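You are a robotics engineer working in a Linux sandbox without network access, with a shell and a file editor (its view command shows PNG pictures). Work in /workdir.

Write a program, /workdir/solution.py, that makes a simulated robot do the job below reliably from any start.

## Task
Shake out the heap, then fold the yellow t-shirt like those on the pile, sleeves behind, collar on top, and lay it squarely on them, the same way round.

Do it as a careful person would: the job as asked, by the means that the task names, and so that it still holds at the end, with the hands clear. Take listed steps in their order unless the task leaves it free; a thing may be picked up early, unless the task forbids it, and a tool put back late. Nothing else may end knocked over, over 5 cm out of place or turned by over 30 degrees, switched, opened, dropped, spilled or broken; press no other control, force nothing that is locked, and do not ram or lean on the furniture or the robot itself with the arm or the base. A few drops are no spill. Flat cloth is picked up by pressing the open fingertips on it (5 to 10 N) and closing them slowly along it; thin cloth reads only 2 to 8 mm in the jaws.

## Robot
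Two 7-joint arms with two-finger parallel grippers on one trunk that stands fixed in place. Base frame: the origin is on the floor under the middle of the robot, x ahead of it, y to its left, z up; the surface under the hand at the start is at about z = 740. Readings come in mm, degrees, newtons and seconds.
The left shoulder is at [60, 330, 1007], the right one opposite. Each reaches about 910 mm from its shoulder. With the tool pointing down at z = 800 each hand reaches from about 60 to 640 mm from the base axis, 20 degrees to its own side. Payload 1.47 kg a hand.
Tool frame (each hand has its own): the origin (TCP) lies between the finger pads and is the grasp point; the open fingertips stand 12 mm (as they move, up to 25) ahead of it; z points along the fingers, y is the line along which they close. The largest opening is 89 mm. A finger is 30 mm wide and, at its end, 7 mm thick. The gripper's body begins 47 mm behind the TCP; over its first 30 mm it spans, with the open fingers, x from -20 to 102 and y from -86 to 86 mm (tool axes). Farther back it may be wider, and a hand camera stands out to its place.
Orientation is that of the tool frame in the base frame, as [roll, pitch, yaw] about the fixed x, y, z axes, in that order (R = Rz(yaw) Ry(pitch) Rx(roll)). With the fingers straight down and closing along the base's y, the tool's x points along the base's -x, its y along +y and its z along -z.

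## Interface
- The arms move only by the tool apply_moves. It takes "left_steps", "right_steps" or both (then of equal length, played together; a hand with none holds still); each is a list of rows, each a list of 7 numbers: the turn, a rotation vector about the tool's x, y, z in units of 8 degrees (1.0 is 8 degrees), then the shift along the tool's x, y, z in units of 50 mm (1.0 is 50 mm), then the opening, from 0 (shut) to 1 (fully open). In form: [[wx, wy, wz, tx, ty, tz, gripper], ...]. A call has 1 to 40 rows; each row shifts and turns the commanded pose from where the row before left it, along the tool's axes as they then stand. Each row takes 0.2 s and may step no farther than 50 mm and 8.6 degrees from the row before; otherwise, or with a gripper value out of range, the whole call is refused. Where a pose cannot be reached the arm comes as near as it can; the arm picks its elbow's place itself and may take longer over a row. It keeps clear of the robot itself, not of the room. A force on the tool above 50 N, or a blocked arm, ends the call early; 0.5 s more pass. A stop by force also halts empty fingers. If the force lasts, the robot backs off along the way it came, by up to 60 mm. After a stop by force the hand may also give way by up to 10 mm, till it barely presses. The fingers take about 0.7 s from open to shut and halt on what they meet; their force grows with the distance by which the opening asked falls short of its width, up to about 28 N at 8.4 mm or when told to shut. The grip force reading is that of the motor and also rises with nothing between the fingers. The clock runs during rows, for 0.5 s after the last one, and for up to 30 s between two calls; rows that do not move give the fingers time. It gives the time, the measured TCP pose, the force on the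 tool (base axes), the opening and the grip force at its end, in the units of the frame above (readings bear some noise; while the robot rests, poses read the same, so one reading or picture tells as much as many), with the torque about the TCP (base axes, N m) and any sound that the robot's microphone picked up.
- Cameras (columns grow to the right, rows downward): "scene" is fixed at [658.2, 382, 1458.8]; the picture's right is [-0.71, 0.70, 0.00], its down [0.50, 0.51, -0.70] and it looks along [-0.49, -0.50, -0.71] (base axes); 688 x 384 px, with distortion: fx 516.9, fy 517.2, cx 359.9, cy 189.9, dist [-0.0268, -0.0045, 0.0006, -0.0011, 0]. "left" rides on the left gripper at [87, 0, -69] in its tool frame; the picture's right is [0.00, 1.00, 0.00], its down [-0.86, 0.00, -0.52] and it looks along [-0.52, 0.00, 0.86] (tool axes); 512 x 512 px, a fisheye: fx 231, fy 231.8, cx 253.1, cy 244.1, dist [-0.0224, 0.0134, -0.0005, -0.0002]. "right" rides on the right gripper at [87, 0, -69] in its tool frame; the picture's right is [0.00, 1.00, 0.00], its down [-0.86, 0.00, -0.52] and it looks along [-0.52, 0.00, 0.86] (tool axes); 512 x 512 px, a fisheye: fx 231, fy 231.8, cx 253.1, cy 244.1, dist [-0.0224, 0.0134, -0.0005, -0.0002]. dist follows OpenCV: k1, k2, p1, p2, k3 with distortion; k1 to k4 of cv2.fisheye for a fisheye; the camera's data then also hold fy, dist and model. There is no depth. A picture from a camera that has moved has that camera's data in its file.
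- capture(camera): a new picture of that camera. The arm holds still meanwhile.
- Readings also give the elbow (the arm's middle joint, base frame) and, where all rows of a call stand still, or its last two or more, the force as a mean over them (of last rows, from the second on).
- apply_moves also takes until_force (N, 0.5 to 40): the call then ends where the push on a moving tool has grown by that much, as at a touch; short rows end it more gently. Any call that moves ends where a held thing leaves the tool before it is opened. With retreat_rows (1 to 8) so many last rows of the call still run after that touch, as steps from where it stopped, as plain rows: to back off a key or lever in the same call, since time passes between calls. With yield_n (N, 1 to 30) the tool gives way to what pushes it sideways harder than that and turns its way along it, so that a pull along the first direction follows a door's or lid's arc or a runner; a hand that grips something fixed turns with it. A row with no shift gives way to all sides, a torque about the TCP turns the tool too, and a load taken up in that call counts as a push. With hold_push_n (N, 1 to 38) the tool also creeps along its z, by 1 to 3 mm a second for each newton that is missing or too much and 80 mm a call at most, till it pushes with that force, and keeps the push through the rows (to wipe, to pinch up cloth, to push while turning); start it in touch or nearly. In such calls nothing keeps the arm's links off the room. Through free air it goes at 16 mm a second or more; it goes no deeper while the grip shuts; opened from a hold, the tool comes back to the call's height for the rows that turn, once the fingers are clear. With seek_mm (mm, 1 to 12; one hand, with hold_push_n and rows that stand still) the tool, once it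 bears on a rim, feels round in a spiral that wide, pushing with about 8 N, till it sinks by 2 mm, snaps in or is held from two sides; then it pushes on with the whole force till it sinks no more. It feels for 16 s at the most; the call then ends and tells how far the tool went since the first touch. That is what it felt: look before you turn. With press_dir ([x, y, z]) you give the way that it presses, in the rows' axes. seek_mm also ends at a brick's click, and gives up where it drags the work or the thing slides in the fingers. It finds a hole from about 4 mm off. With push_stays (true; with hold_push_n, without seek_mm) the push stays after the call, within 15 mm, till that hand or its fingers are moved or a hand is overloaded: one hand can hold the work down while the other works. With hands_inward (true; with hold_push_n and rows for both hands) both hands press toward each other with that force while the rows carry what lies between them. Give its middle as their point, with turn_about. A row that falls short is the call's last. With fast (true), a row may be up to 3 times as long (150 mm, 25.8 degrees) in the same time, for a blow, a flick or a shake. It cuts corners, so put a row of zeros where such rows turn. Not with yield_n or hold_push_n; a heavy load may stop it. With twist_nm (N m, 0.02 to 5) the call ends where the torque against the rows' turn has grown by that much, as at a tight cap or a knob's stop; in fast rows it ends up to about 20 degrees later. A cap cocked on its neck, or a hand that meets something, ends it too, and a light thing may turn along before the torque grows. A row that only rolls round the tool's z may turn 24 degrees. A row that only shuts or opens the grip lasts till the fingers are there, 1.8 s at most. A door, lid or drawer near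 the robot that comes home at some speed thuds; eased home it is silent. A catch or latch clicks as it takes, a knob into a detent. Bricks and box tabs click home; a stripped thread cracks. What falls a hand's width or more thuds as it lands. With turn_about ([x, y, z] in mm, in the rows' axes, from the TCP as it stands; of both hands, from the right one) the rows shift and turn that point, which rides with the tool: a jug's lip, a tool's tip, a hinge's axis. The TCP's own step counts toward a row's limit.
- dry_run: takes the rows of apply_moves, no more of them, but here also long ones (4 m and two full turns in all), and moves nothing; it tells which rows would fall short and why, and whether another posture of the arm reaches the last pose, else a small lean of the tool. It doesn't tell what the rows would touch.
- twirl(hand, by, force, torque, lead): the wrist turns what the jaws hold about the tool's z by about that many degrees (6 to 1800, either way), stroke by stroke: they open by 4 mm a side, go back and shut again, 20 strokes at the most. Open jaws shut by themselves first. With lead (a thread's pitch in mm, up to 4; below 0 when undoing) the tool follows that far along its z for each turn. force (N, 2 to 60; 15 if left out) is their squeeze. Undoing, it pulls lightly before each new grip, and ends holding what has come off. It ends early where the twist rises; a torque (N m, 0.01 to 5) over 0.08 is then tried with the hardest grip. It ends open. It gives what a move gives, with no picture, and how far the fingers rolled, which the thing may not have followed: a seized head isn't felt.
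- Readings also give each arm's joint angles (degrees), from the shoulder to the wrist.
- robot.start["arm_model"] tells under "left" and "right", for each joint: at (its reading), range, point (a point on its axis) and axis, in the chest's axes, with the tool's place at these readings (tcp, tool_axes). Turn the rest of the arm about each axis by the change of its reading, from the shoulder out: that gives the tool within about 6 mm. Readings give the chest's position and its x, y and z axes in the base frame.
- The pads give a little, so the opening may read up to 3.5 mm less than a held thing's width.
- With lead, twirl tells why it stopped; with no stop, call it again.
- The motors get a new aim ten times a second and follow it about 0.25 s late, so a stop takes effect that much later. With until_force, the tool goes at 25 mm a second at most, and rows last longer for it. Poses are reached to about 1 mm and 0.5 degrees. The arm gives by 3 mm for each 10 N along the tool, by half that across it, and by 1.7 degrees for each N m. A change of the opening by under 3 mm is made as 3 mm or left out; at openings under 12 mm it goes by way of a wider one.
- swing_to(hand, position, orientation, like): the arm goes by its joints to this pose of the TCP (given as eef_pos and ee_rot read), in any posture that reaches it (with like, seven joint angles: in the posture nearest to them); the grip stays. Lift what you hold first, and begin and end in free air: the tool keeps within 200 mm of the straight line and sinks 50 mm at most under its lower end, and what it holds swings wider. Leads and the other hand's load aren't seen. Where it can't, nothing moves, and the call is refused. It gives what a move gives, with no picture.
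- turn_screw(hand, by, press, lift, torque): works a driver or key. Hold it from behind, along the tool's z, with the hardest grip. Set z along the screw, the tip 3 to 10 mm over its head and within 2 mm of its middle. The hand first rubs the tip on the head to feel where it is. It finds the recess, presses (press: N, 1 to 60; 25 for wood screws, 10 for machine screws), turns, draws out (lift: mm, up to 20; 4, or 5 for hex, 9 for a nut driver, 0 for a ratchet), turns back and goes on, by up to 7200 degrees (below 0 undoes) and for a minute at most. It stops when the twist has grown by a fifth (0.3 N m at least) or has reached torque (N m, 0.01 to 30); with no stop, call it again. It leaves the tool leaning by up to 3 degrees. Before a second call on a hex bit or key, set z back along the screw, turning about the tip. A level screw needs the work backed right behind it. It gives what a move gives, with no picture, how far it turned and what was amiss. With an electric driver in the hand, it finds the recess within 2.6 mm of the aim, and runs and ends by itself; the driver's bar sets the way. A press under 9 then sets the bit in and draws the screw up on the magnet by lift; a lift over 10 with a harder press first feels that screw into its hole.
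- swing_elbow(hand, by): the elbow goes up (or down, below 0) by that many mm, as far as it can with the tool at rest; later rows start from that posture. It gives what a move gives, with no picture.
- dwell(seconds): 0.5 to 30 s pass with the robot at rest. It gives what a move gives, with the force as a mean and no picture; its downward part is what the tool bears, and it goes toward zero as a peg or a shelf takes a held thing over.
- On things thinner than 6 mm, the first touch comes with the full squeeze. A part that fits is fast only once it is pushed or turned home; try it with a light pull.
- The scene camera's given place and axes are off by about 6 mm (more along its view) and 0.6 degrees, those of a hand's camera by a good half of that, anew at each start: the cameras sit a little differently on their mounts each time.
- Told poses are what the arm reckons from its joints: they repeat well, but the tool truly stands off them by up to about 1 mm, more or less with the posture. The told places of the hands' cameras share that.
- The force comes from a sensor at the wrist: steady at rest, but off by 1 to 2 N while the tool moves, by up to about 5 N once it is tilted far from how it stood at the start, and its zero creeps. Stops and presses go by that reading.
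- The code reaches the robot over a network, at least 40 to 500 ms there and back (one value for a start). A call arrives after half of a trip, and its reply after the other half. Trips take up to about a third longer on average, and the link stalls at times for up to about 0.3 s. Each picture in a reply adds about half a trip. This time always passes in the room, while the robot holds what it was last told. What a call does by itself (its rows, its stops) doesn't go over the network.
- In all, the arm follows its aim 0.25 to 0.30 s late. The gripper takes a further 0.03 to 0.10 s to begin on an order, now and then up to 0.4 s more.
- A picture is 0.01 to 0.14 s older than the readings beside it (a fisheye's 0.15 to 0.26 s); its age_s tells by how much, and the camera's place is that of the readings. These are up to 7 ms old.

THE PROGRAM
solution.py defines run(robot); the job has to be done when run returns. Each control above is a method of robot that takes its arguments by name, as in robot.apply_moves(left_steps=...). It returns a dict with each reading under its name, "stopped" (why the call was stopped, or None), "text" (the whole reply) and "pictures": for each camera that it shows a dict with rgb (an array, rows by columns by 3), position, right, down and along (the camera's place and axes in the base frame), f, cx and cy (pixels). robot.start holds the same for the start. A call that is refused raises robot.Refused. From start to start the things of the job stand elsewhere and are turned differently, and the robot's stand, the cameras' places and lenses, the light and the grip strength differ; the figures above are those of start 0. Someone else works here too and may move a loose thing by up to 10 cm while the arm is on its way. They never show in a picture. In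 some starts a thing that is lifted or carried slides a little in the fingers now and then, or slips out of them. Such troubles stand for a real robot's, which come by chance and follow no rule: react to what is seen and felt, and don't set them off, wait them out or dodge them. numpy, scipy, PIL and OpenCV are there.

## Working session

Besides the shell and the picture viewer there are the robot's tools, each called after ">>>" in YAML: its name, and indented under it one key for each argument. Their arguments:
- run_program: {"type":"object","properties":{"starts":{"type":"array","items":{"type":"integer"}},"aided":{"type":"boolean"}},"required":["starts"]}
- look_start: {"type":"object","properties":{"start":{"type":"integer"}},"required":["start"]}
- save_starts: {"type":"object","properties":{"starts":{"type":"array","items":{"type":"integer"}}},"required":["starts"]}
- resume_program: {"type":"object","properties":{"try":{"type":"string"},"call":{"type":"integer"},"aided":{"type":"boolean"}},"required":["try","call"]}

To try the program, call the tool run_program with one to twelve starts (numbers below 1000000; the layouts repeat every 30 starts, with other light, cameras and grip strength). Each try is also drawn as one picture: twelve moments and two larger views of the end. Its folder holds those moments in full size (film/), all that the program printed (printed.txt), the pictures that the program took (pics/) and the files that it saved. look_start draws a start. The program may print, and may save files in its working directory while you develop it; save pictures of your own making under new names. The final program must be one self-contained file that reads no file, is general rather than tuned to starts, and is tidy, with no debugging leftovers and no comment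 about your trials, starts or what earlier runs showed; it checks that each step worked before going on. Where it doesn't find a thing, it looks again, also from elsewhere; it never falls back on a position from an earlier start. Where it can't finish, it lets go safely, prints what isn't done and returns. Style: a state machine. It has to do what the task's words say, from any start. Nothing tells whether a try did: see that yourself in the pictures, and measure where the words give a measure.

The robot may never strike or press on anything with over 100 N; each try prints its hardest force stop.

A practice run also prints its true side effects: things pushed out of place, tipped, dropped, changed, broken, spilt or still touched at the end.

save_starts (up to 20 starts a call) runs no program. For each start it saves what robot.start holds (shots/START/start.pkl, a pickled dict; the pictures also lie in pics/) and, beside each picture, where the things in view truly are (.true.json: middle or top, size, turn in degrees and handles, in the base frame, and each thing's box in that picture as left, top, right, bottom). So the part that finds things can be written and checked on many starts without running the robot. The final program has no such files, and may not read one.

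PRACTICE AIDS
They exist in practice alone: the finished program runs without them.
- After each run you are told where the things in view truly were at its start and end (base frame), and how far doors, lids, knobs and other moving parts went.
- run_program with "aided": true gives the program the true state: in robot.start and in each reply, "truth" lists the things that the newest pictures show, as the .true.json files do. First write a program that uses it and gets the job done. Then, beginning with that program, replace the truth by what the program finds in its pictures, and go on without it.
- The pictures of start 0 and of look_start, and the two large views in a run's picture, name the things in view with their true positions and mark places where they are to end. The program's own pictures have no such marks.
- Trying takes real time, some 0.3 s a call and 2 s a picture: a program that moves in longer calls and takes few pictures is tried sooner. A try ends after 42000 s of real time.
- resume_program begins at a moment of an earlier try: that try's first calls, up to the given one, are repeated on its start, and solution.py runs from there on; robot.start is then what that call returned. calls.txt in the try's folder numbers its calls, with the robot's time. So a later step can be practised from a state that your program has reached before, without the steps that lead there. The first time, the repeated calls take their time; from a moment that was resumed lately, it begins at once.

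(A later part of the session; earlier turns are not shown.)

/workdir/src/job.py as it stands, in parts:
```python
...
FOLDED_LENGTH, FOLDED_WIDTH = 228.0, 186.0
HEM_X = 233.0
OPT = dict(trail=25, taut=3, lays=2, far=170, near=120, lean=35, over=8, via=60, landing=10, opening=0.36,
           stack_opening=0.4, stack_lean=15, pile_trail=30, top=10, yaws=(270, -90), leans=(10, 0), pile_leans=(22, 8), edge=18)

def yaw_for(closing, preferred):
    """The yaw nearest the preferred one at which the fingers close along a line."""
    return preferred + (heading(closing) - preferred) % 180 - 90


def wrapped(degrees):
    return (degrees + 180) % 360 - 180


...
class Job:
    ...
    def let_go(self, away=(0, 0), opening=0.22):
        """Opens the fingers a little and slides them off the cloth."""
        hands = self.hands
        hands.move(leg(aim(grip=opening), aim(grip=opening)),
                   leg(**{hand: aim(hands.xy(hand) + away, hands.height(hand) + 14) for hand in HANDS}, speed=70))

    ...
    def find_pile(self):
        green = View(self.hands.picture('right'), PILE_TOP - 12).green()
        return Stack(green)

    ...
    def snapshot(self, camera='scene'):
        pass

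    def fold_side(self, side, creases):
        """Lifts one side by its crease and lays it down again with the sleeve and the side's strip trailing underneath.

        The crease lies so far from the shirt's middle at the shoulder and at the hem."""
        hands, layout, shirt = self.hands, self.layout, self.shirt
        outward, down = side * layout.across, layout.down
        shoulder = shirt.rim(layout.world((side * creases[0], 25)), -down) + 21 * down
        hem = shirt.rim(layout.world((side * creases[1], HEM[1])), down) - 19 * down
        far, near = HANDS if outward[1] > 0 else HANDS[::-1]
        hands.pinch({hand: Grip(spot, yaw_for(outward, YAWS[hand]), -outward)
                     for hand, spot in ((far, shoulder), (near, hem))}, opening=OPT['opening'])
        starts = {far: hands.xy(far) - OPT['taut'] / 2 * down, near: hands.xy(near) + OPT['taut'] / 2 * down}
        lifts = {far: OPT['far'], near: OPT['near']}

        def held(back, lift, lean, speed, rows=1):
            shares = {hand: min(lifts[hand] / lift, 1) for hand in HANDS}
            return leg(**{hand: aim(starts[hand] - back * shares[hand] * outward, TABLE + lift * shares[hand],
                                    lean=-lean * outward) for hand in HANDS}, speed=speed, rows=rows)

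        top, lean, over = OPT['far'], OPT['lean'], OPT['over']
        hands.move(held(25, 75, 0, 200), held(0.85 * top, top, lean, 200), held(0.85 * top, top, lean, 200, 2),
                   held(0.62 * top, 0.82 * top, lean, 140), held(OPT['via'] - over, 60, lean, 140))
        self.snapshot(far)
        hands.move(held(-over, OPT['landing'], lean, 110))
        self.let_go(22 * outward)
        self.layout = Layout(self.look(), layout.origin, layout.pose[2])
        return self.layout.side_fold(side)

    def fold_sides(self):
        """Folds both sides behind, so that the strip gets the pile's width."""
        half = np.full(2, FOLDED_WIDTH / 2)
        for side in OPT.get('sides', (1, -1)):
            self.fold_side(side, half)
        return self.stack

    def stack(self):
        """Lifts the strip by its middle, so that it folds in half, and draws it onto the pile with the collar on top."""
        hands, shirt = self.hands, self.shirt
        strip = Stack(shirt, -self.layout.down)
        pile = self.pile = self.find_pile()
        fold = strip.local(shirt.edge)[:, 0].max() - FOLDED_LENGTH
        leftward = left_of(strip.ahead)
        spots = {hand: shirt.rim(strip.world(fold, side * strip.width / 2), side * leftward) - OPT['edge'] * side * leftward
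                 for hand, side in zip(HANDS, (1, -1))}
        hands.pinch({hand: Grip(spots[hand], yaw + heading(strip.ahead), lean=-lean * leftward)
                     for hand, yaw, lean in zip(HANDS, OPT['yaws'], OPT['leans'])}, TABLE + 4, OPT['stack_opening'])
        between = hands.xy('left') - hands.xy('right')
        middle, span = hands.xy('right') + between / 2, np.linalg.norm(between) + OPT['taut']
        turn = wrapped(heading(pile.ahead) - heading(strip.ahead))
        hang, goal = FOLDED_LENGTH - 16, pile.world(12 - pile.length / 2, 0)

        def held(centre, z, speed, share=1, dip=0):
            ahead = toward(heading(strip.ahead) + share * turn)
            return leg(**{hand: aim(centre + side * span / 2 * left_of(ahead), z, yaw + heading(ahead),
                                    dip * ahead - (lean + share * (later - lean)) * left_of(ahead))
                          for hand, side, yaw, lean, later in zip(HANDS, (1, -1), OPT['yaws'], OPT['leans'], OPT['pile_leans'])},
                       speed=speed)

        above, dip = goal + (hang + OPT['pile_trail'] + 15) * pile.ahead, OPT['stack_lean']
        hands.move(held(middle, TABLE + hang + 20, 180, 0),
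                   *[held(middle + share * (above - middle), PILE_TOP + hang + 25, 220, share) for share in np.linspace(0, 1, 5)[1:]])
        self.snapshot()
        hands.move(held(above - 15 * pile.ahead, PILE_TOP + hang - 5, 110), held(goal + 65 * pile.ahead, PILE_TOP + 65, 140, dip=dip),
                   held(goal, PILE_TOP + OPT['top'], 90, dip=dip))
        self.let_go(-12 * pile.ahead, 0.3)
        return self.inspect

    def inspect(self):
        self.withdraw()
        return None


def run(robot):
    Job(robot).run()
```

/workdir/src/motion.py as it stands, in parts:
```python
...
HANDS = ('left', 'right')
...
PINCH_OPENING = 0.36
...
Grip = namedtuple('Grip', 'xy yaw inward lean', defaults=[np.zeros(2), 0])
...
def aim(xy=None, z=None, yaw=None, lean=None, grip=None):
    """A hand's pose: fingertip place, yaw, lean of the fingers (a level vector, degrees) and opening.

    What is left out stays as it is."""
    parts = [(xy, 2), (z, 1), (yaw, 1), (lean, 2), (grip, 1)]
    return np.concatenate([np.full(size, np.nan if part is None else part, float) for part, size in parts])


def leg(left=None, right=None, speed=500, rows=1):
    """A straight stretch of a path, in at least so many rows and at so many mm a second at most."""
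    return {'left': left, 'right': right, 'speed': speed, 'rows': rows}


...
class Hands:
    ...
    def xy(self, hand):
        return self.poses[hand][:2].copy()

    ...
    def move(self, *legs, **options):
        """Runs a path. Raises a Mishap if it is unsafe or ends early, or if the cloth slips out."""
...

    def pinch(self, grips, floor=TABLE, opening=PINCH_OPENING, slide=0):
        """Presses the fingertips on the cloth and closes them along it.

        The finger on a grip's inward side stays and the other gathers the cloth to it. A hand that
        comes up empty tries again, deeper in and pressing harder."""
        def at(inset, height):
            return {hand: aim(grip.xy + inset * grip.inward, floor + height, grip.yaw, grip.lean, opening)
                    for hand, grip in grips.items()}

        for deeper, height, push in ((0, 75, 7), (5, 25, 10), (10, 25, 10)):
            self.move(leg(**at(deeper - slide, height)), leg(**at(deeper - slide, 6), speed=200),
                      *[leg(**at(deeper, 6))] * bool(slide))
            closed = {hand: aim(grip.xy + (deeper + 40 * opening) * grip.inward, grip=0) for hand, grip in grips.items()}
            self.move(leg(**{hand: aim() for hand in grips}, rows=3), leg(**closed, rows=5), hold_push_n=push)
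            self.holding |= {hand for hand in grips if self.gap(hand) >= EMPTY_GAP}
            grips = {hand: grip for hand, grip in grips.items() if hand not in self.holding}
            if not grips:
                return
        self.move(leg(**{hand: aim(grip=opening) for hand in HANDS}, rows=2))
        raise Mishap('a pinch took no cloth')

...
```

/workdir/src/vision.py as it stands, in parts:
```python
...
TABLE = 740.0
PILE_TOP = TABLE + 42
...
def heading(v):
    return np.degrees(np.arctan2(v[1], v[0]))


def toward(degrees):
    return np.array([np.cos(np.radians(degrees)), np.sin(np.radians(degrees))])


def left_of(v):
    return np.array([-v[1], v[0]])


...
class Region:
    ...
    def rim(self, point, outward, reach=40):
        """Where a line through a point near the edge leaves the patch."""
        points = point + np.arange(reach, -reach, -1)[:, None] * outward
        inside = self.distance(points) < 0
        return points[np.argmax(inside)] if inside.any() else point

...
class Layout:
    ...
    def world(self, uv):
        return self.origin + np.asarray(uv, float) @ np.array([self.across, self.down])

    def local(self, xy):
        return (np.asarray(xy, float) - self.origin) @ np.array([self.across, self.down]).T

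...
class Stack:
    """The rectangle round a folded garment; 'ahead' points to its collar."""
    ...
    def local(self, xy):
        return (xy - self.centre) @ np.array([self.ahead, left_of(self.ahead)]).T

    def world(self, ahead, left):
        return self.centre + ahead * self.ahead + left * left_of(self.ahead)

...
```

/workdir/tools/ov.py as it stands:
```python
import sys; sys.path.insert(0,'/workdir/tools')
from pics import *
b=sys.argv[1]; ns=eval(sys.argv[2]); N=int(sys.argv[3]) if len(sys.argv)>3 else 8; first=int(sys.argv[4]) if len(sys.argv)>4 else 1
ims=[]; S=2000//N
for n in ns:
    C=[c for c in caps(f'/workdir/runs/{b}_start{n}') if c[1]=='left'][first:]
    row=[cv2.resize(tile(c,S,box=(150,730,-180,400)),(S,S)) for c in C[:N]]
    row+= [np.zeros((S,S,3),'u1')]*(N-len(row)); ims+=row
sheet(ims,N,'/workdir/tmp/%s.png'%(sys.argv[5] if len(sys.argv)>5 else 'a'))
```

View /workdir/tmp/a.png

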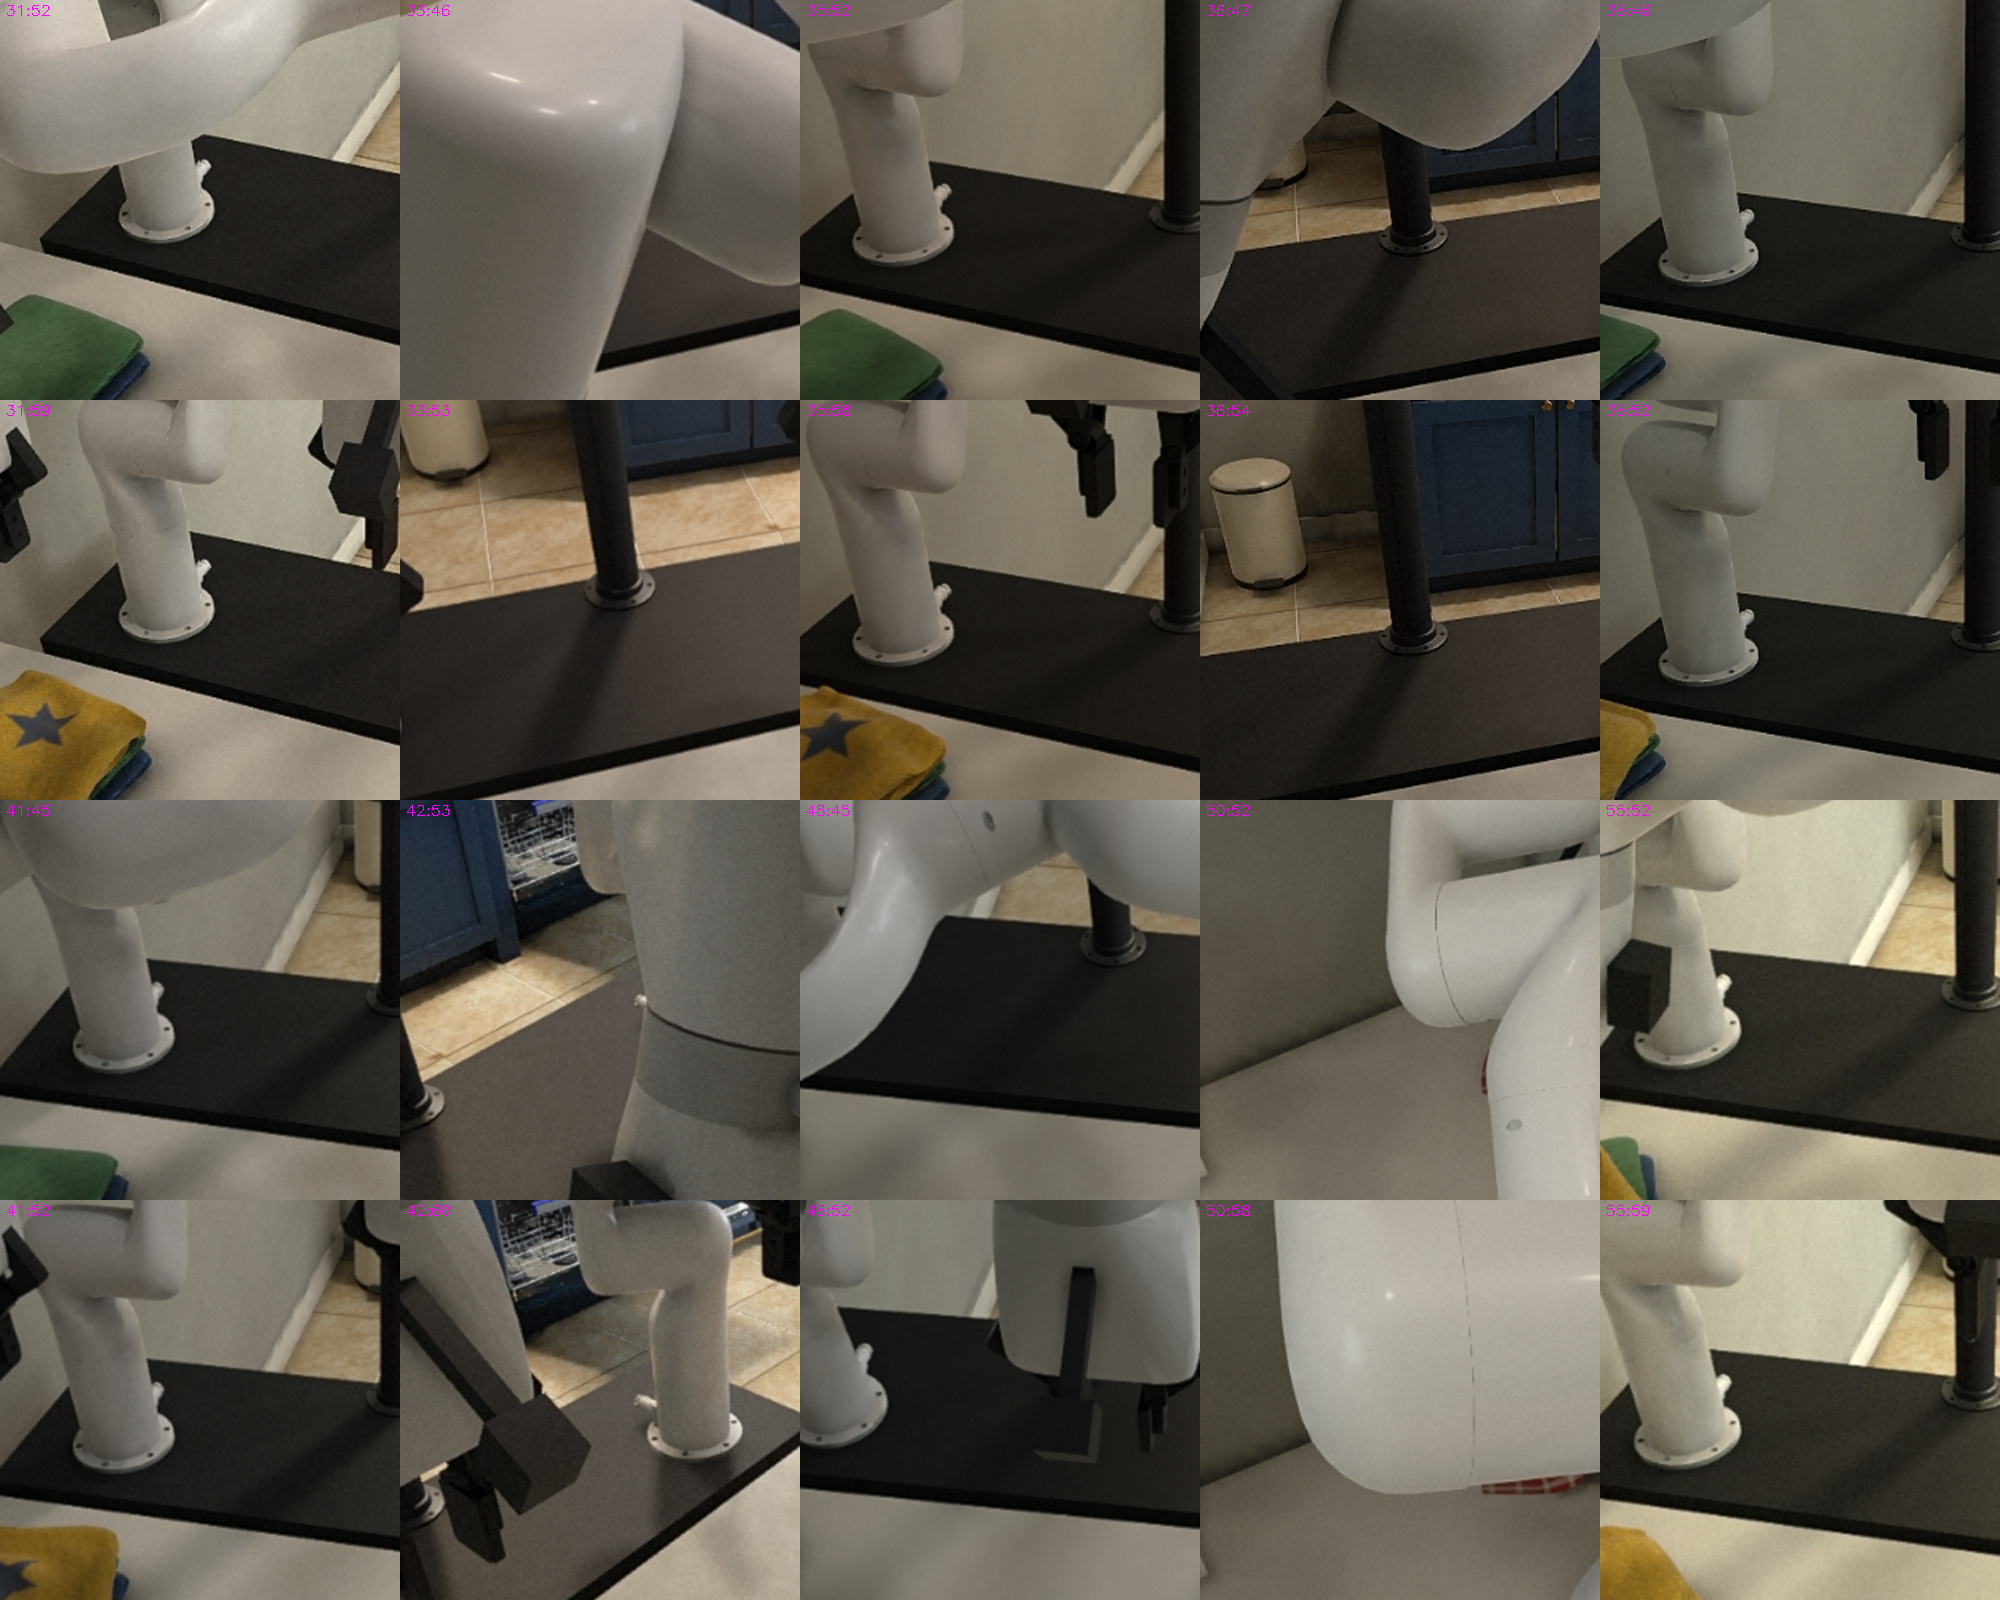

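```bash
cd /workdir; cat > tmp/t5.py <<'E'
import re,numpy as np
for n in (31,33,35,36,37,38,41,42,48,50,55):
    L=open(f'/workdir/runs/014_start{n}/log.txt').read(); s=L[L.index('== stack'):]
    T=[np.array(eval(x)) for x in re.findall(r'T (\[\[.*\]\])',s)]
    mv=re.findall(r'\d+ ap\d+ t=(\S+) l(\[.*?\]) F\S+ g(\S+)\|r(\[.*?\]) F\S+ g(\S+)',s)
    m=[x for x in mv if eval(x[1])[2]>1000][0]; l,r_=np.array(eval(m[1])),np.array(eval(m[3])); c=(l+r_)/2; e=(l-r_)[:2]/np.linalg.norm((l-r_)[:2]); a=np.array([e[1],-e[0]])
    f=lambda P,c,a,e:[(int((p-c)[:2]@a),int((p-c)[:2]@e),int(p[2]-c[2])) for p in P]
    print(n,'pinch',[(x[0],x[2],x[4]) for x in mv[:2]],'span',int(np.linalg.norm(l-r_)),re.findall(r'box .*',L)[-1])
    print('   flat',f(T[0],np.r_[T[0][4][:2],740],np.array([1,0]),np.array([0,1]))[:4])
    print('   hang',f(T[1],c,a,e))
E
python tmp/t5.py; python - <<'E'
import cv2
im=cv2.imread('/workdir/runs/014_start31/film.png'); print(im.shape)
E
ls runs/014_start31/film
```

```text
31 pinch [('111.3', '34.7', '35.2'), ('119.2', '8.1', '6.9')] span 156 box [464, 62] -4 [428, 185] fill 96
   flat [(-418, 59, 2), (-409, -14, 5), (-69, 38, 13), (-110, -17, 1)]
   hang [(-3, 38, -224), (-20, -52, -209), (11, 13, -161), (-18, -26, -164), (19, -7, -223)]
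33 pinch [('93.5', '48.2', '49.3'), ('97.0', '6.5', '6.8')] span 150 box [433, 89] -2 [431, 191] fill 92
   flat [(-405, 56, 2), (-417, -35, 2), (-65, 9, 7), (-92, -63, 1)]
   hang [(6, 50, -198), (-7, -68, -204), (8, -3, -185), (-21, -35, -161), (19, 20, -224)]
35 pinch [('109.5', '34.8', '34.8'), ('117.5', '7.2', '6.1')] span 163 box [461, 111] -2 [427, 196] fill 94
   flat [(-393, 40, 12), (-407, -26, 2), (-65, 21, 8), (-107, -22, 1)]
   hang [(0, 73, -221), (-24, -76, -219), (-8, -32, -189), (-12, 8, -164), (25, 3, -225)]
36 pinch [('95.5', '48.4', '48.9'), ('99.7', '6.0', '6.4')] span 163 box [433, 107] -1 [426, 234] fill 85
   flat [(-380, 151, 21), (-401, -41, 2), (-66, 37, 2), (-81, 11, 1)]
   hang [(-17, 102, -196), (-9, -91, -196), (2, 0, -190), (-4, 24, -170), (20, -18, -224)]
37 pinch [('128.5', '48.5', '49.2'), ('137.3', '8.0', '5.2')] span 141 box [463, 88] -1 [434, 176] fill 95
   flat [(-419, 34, 2), (-415, -38, 2), (-69, -23, 8), (-97, 9, 1)]
   hang [(-24, 37, -220), (-2, -110, -219), (-9, -18, -171), (0, 35, -202), (35, -8, -225)]
38 pinch [('95.2', '34.4', '35.6'), ('103.2', '5.2', '5.2')] span 160 box [432, 74] -2 [427, 216] fill 85
   flat [(-402, 38, 2), (-407, -12, 2), (-54, 9, 11), (-60, -14, 1)]
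   hang [(-20, 96, -218), (-24, -138, -195), (-16, -92, -220), (-19, 52, -224), (0, -17, -257)]
41 pinch [('91.5', '49.2', '49.2'), ('99.8', '6.8', '6.5')] span 150 box [436, 67] -3 [432, 191] fill 95
   flat [(-405, 74, 3), (-412, -3, 2), (-63, 55, 11), (-83, 13, 1)]
   hang [(-17, 43, -197), (-4, -90, -214), (8, 17, -166), (-2, 19, -177), (21, -12, -220)]
42 pinch [('115.5', '34.7', '34.7'), ('123.3', '2.5', '8.4')] span 143 box [445, 84] -5 [438, 189] fill 93
   flat [(-423, 40, 2), (-416, -4, 2), (-73, 33, 5), (-108, -15, 1)]
   hang [(-26, 106, -248), (-9, -79, -222), (-4, 11, -175), (-8, 58, -210), (11, -18, -233)]
48 pinch [('92.8', '49.3', '48.7'), ('101.1', '5.9', '6.7')] span 154 box [436, 74] 1 [434, 192] fill 94
   flat [(-413, 50, 2), (-411, -62, 2), (-81, 45, 13), (-80, -17, 1)]
   hang [(-23, 46, -201), (-1, -126, -199), (11, 40, -152), (-1, 15, -187), (24, -10, -225)]
50 pinch [('114.2', '49.1', '49.1'), ('122.4', '6.4', '6.4')] span 155 box [457, 77] -1 [441, 186] fill 96
   flat [(-418, 35, 2), (-424, -20, 1), (-77, 33, 18), (-96, -21, 1)]
   hang [(-12, 29, -211), (-5, -64, -223), (8, -4, -162), (-17, -2, -172), (21, -15, -218)]
55 pinch [('112.5', '34.3', '35.3'), ('115.7', '2.9', '2.4')] span 158 box [460, 81] -2 [438, 192] fill 93
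   flat [(-406, 38, 2), (-421, -14, 2), (-79, 68, 8), (-91, 30, 1)]
   hang [(-27, 87, -226), (-42, -124, -235), (-10, -69, -212), (-7, 94, -205), (21, -19, -246)]
(1000, 1280, 3)
00_0s.png
01_15s.png
02_30s.png
03_42s.png
04_56s.png
05_71s.png
06_78s.png
07_90s.png
08_103s.png
09_119s.png
10_131s.png
11_136s.png
```

View /workdir/runs/014_start31/film.png

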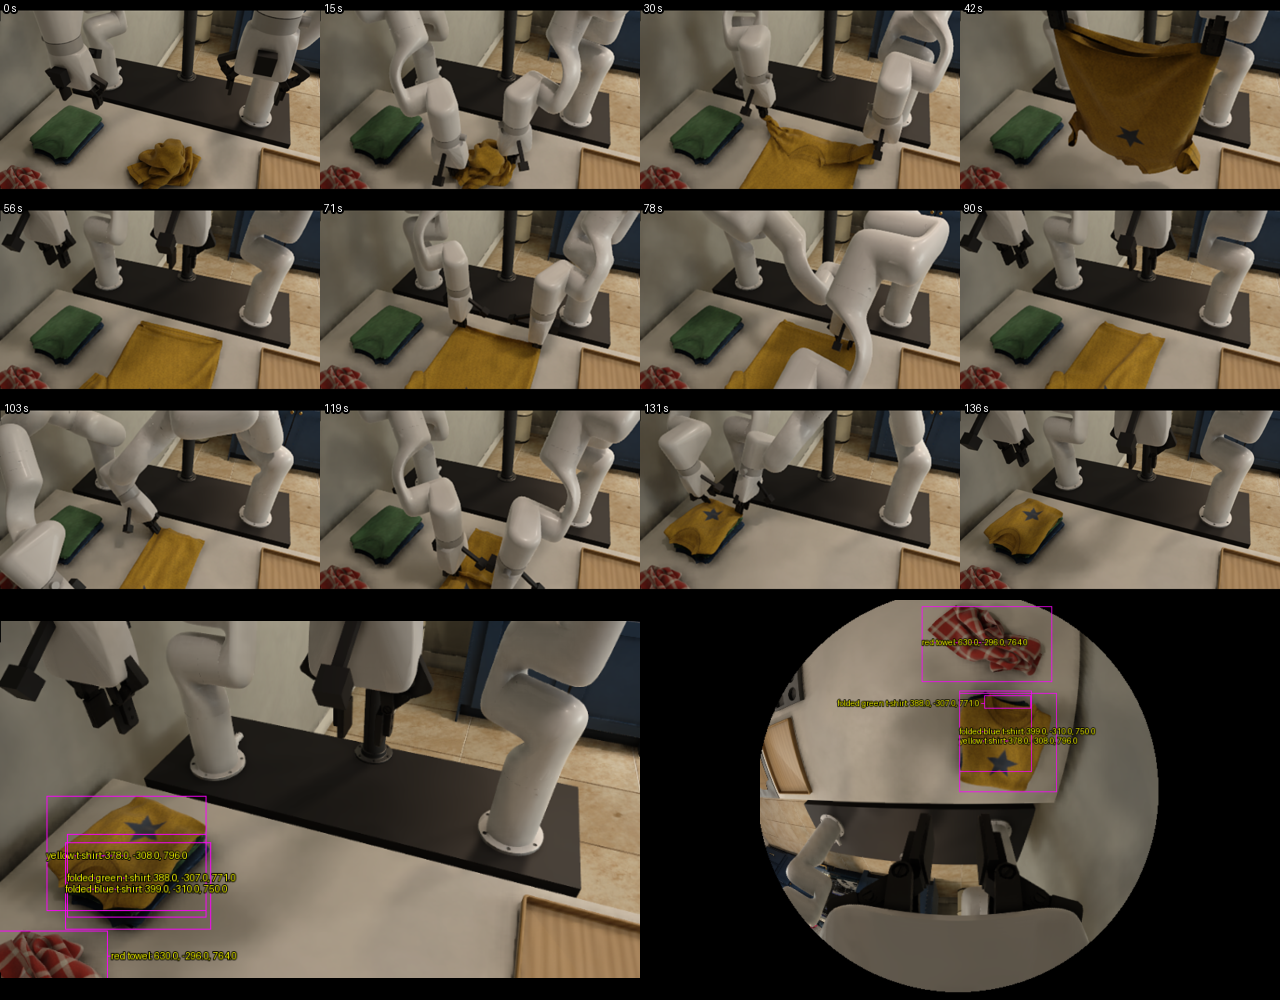

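```bash
cd /workdir; python - <<'E'
s=open('src/job.py').read()
a=s.index("    def stack(self)"); b=s.index("    def inspect")
s=s[:a]+'''    def stack(self):
        """Lifts the strip by its middle, so that it folds in half, and draws it onto the pile with the collar on top.

        While it hangs, the fingers point inward, which keeps the sides from springing open."""
        hands, shirt = self.hands, self.shirt
        strip = Stack(shirt, -self.layout.down)
        pile = self.pile = self.find_pile()
        fold = strip.local(shirt.edge)[:, 0].max() - OPT['length']
        leftward = left_of(strip.ahead)
        spots = {hand: shirt.rim(strip.world(fold, side * strip.width / 2), side * leftward) - OPT['edge'] * side * leftward
                 for hand, side in zip(HANDS, (1, -1))}
        hands.pinch({hand: Grip(spots[hand], yaw + heading(strip.ahead), 0.1 * strip.ahead, -lean * leftward)
                     for hand, yaw, lean in zip(HANDS, OPT['yaws'], OPT['leans'])},
                    TABLE + 4, OPT['stack_opening'], rows=8)
        between = hands.xy('left') - hands.xy('right')
        middle, span = hands.xy('right') + between / 2, np.linalg.norm(between)
        turn = wrapped(heading(pile.ahead) - heading(strip.ahead))
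        hang, goal = OPT['length'] + 6 - 42 * OPT['stack_opening'], pile.world(OPT['goal'] - pile.length / 2, 0)

        def held(centre, z, speed, share=1, toe=1, dip=0):
            ahead = toward(heading(strip.ahead) + share * turn)
            half = (span + OPT['pull'] - toe * OPT['slack']) / 2 * left_of(ahead)
            return leg(**{hand: aim(centre + side * half, z, yaw + heading(ahead),
                                    dip * ahead - (lean + side * toe * OPT['toe']) * left_of(ahead))
                          for hand, side, yaw, lean in zip(HANDS, (1, -1), OPT['yaws'], OPT['leans'])},
                       speed=speed * OPT['pace'])

        above, dip = goal + (hang + OPT['pile_trail'] + 15) * pile.ahead, OPT['stack_lean']
        hands.move(held(middle, TABLE + 70, 150, 0), held(middle, TABLE + hang + 20, 180, 0))
        self.snapshot()
        hands.move(*[held(middle + share * (above - middle), PILE_TOP + hang + 25, 220, share) for share in np.linspace(0, 1, 5)[1:]])
        self.snapshot()
        hands.move(held(above - 15 * pile.ahead, PILE_TOP + hang - 5, 110), held(goal + 65 * pile.ahead, PILE_TOP + 65, 140, dip=dip),
                   held(goal, PILE_TOP + OPT['top'], 90, toe=0, dip=dip))
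        self.let_go(-12 * pile.ahead, 0.3)
        return self.inspect

'''+s[b:]
a=s.index("OPT = dict"); b=s.index("def yaw_for")
s=s[:a]+'''OPT = dict(trail=25, taut=3, lays=2, far=170, near=120, lean=35, over=14, via=65, landing=10, opening=0.36, creases=(90, 90),
           stack_opening=0.55, stack_lean=0, pile_trail=20, top=12, yaws=(90, -90), leans=(30, 18), edge=18, toe=12, slack=0,
           pull=3, pace=1, length=228, goal=18)


'''+s[b:]
s=s.replace("        half = np.full(2, FOLDED_WIDTH / 2)\n","        half = np.array(OPT['creases'], float)\n")
s=s.replace('''held(OPT['via'] - over, 60, lean, 140))
        self.snapshot(far)
        hands.move(held(-over''','''held(OPT['via'] - over, 60, lean, 140),
                   held(-over''')
open('src/job.py','w').write(s)
s=open('src/motion.py').read()
s=s.replace("opening=PINCH_OPENING, slide=0):","opening=PINCH_OPENING, slide=0, rows=5):").replace("leg(**closed, rows=5)","leg(**closed, rows=rows)")
open('src/motion.py','w').write(s)
E
time python tmp/m3.py "[dict(yaws=y,leans=l,toe=t) for y in ((90,-90),(270,-90)) for l in ((25,15),(32,20),(40,25)) for t in (6,14)]" "(2,10,18,22,25,19,27,13,8)" late; grep -v "^     T" runs/014_start53/log.txt | grep -A14 "== spread" | cut -c1-150; python tools/ov.py 014 "(53,)" 5 0 a
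```

```text
{'yaws': (90, -90), 'leans': (25, 15), 'toe': 6} {stack: [-5,9,9],w_inspec: [-2,22,20]} ik 0
{'yaws': (90, -90), 'leans': (25, 15), 'toe': 14} {stack: [-5,-7,9],w_inspec: [-2,22,19]} ik 0
{'yaws': (90, -90), 'leans': (32, 20), 'toe': 6} {stack: [3,16,9],w_inspec: [11,30,19]} ik 0
{'yaws': (90, -90), 'leans': (32, 20), 'toe': 14} {stack: [3,8,8],w_inspec: [11,30,9]} ik 13.3
{'yaws': (90, -90), 'leans': (40, 25), 'toe': 6} {stack: [8,18,9],w_inspec: [13,35,9]} ik 0
{'yaws': (90, -90), 'leans': (40, 25), 'toe': 14} {stack: [8,18,5],w_inspec: [13,35,6]} ik 0
{'yaws': (270, -90), 'leans': (25, 15), 'toe': 6} {stack: [15,9,-41],w_inspec: [22,22,-38]} ik 0
{'yaws': (270, -90), 'leans': (25, 15), 'toe': 14} {stack: [15,-7,-38],w_inspec: [22,22,-32]} ik 0
{'yaws': (270, -90), 'leans': (32, 20), 'toe': 6} {stack: [13,16,-41],w_inspec: [20,30,-38]} ik 0
{'yaws': (270, -90), 'leans': (32, 20), 'toe': 14} {stack: [13,8,2],w_inspec: [20,30,-13]} ik 0
{'yaws': (270, -90), 'leans': (40, 25), 'toe': 6} {stack: [9,18,9],w_inspec: [16,35,-9]} ik 0
{'yaws': (270, -90), 'leans': (40, 25), 'toe': 14} {stack: [9,18,-6],w_inspec: [16,35,-5]} ik 0
== spread
15 ap6 t=37.8 l[530,246,770] F[0,0,0] g32.5|r[563,-36,770] F[0,0,0] g32.5 e[265,-256,1210] j[16,37,16] m[57,97,55]  
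16 ap8 t=40.1 l[519,245,767] F[2,0,8] g7.2|r[551,-35,767] F[1,0,7] g3.5 e[260,-256,1215] j[16,36,16] m[57,158,52]  
17 ap10 t=43.0 l[432,242,1252] F[-1,0,0] g4.1|r[452,-43,1252] F[-1,0,1] g3.2 e[160,-274,1282] j[18,13,24] m[58,131,48]  
18 ap32 t=50.4 l[251,241,776] F[0,0,1] g3.5|r[272,-43,775] F[0,1,2] g3.2 e[104,-283,1298] j[22,3,31] m[54,122,7]  
19 ap4 t=52.0 l[224,241,790] F[0,0,0] g19.7|r[243,-43,789] F[0,0,0] g19.1 e[71,-293,1302] j[24,-4,34] m[49,121,7]  
== survey
20 ap6 t=54.8 l[393,110,1156] F[0,0,0] g31.9|r[421,-200,1122] F[0,0,0] g32.5 e[19,-311,1301] j[-3,-18,18] m[47,77,19]  
21 sw0 t=56.8 l[390,110,1159] F[0,0,0] g31.9|r[421,-200,1121] F[0,0,0] g32.5 e[18,-311,1301] j[-3,-18,18]   
22 cap left
   box [434, 102] 4 [387, 403] fill 79
   fit 656 area 1224 [636, 172, 100] front True hem False [[0, 0, 4, 0], [10, 10, 10, 5]] folds [([141, 156], 33), ([241, 128], 45)]
== shake_out
23 ap7 t=59.9 l[248,250,772] F[0,0,2] g31.9|r[563,-89,767] F[0,0,5] g32.5 e[265,-288,1219] j[6,35,21] m[221,104,8]  
24 ap8 t=62.2 l[257,240,769] F[-1,1,7] g2.0|r[558,-76,767] F[0,-1,7] g2.3 e[264,-283,1218] j[8,35,21] m[307,126,7]  
real	0m57.979s
user	0m57.205s
sys	0m0.875s
```

View /workdir/tmp/a.png

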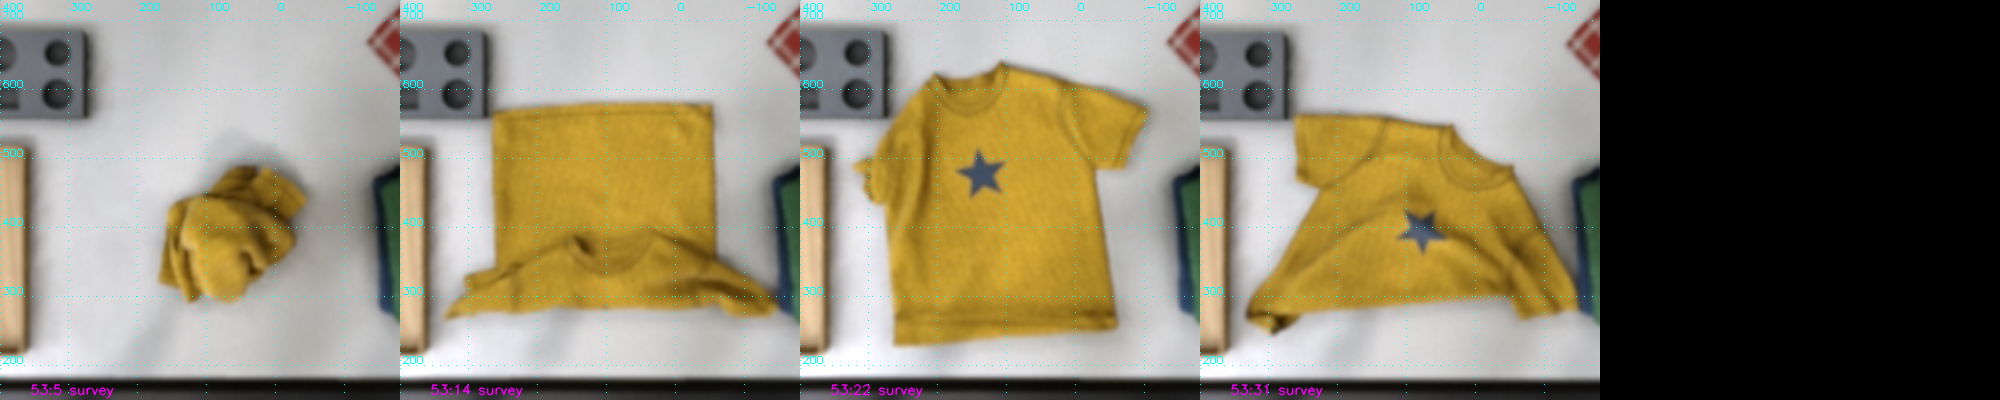

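```bash
cd /workdir; ls; ls src tools tmp | head -120; wc -l src/*.py; cat solution.py
```

```text
old
pics
runs
shots
solution.py
src
start0
tmp
tools
src:
__pycache__
dev.py
job.py
motion.py
vision.py

tmp:
a.png
b.png
c1.py
m1.py
m2.py
m3.py
m4.py
n1.py
n2.py
n3.py
o.png
piles.json
reach.py
right_0.png
right_1.png
s.png
surveys.pkl
t1.py
t2.py
t3.py
t5.py
v1.py
v2.py
v3.py
v4.py

tools:
__pycache__
bot.py
geo.py
kin.py
log.py
mock.py
ov.py
pics.py
sheet.py
show.py
   76 src/dev.py
  307 src/job.py
  253 src/motion.py
  287 src/vision.py
  923 total
import sys; sys.path.insert(0,'/workdir/src')
from dev import *
T=[(170,120,35,8,60,10,.36),(170,170,35,8,60,10,.36),(170,120,20,8,60,10,.36),(170,120,35,22,75,10,.36),(150,100,45,0,45,12,.36),(185,140,35,8,85,10,.5)]
Y=[(270,-90),(65,-115),(240,-120)]
V={31:(0,2,0,.4,15,30,10),33:(1,1,0,.55,18,30,10),35:(2,2,0,.4,0,15,10),36:(3,1,0,.55,15,50,16),37:(4,2,2,.55,5,30,16),38:(5,1,1,.4,0,30,10),
   41:(0,1,1,.55,15,15,10),42:(1,2,0,.4,10,50,10),48:(2,1,1,.55,0,50,16),50:(3,2,0,.55,0,30,10),53:(4,1,2,.4,15,15,16),55:(5,2,1,.4,15,30,10)}
class J(DevJob):
    def shake_out(s):
        if s.shakes>=2: raise Stop()
        return super().shake_out()
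def options(n):
    t,lays,y,so,dip,tr,top=V[n]
    return dict(zip('far near lean over via landing opening'.split(),T[t]),lays=lays,yaws=Y[y],stack_opening=so,stack_lean=dip,pile_trail=tr,top=top,pile_leans=(19,14) if n in(38,48) else (15,4),lax=(12,8,6))
def run(robot):
    go(robot,J,limit=150,file=True,**options(int(os.getcwd().split('start')[-1])))
```

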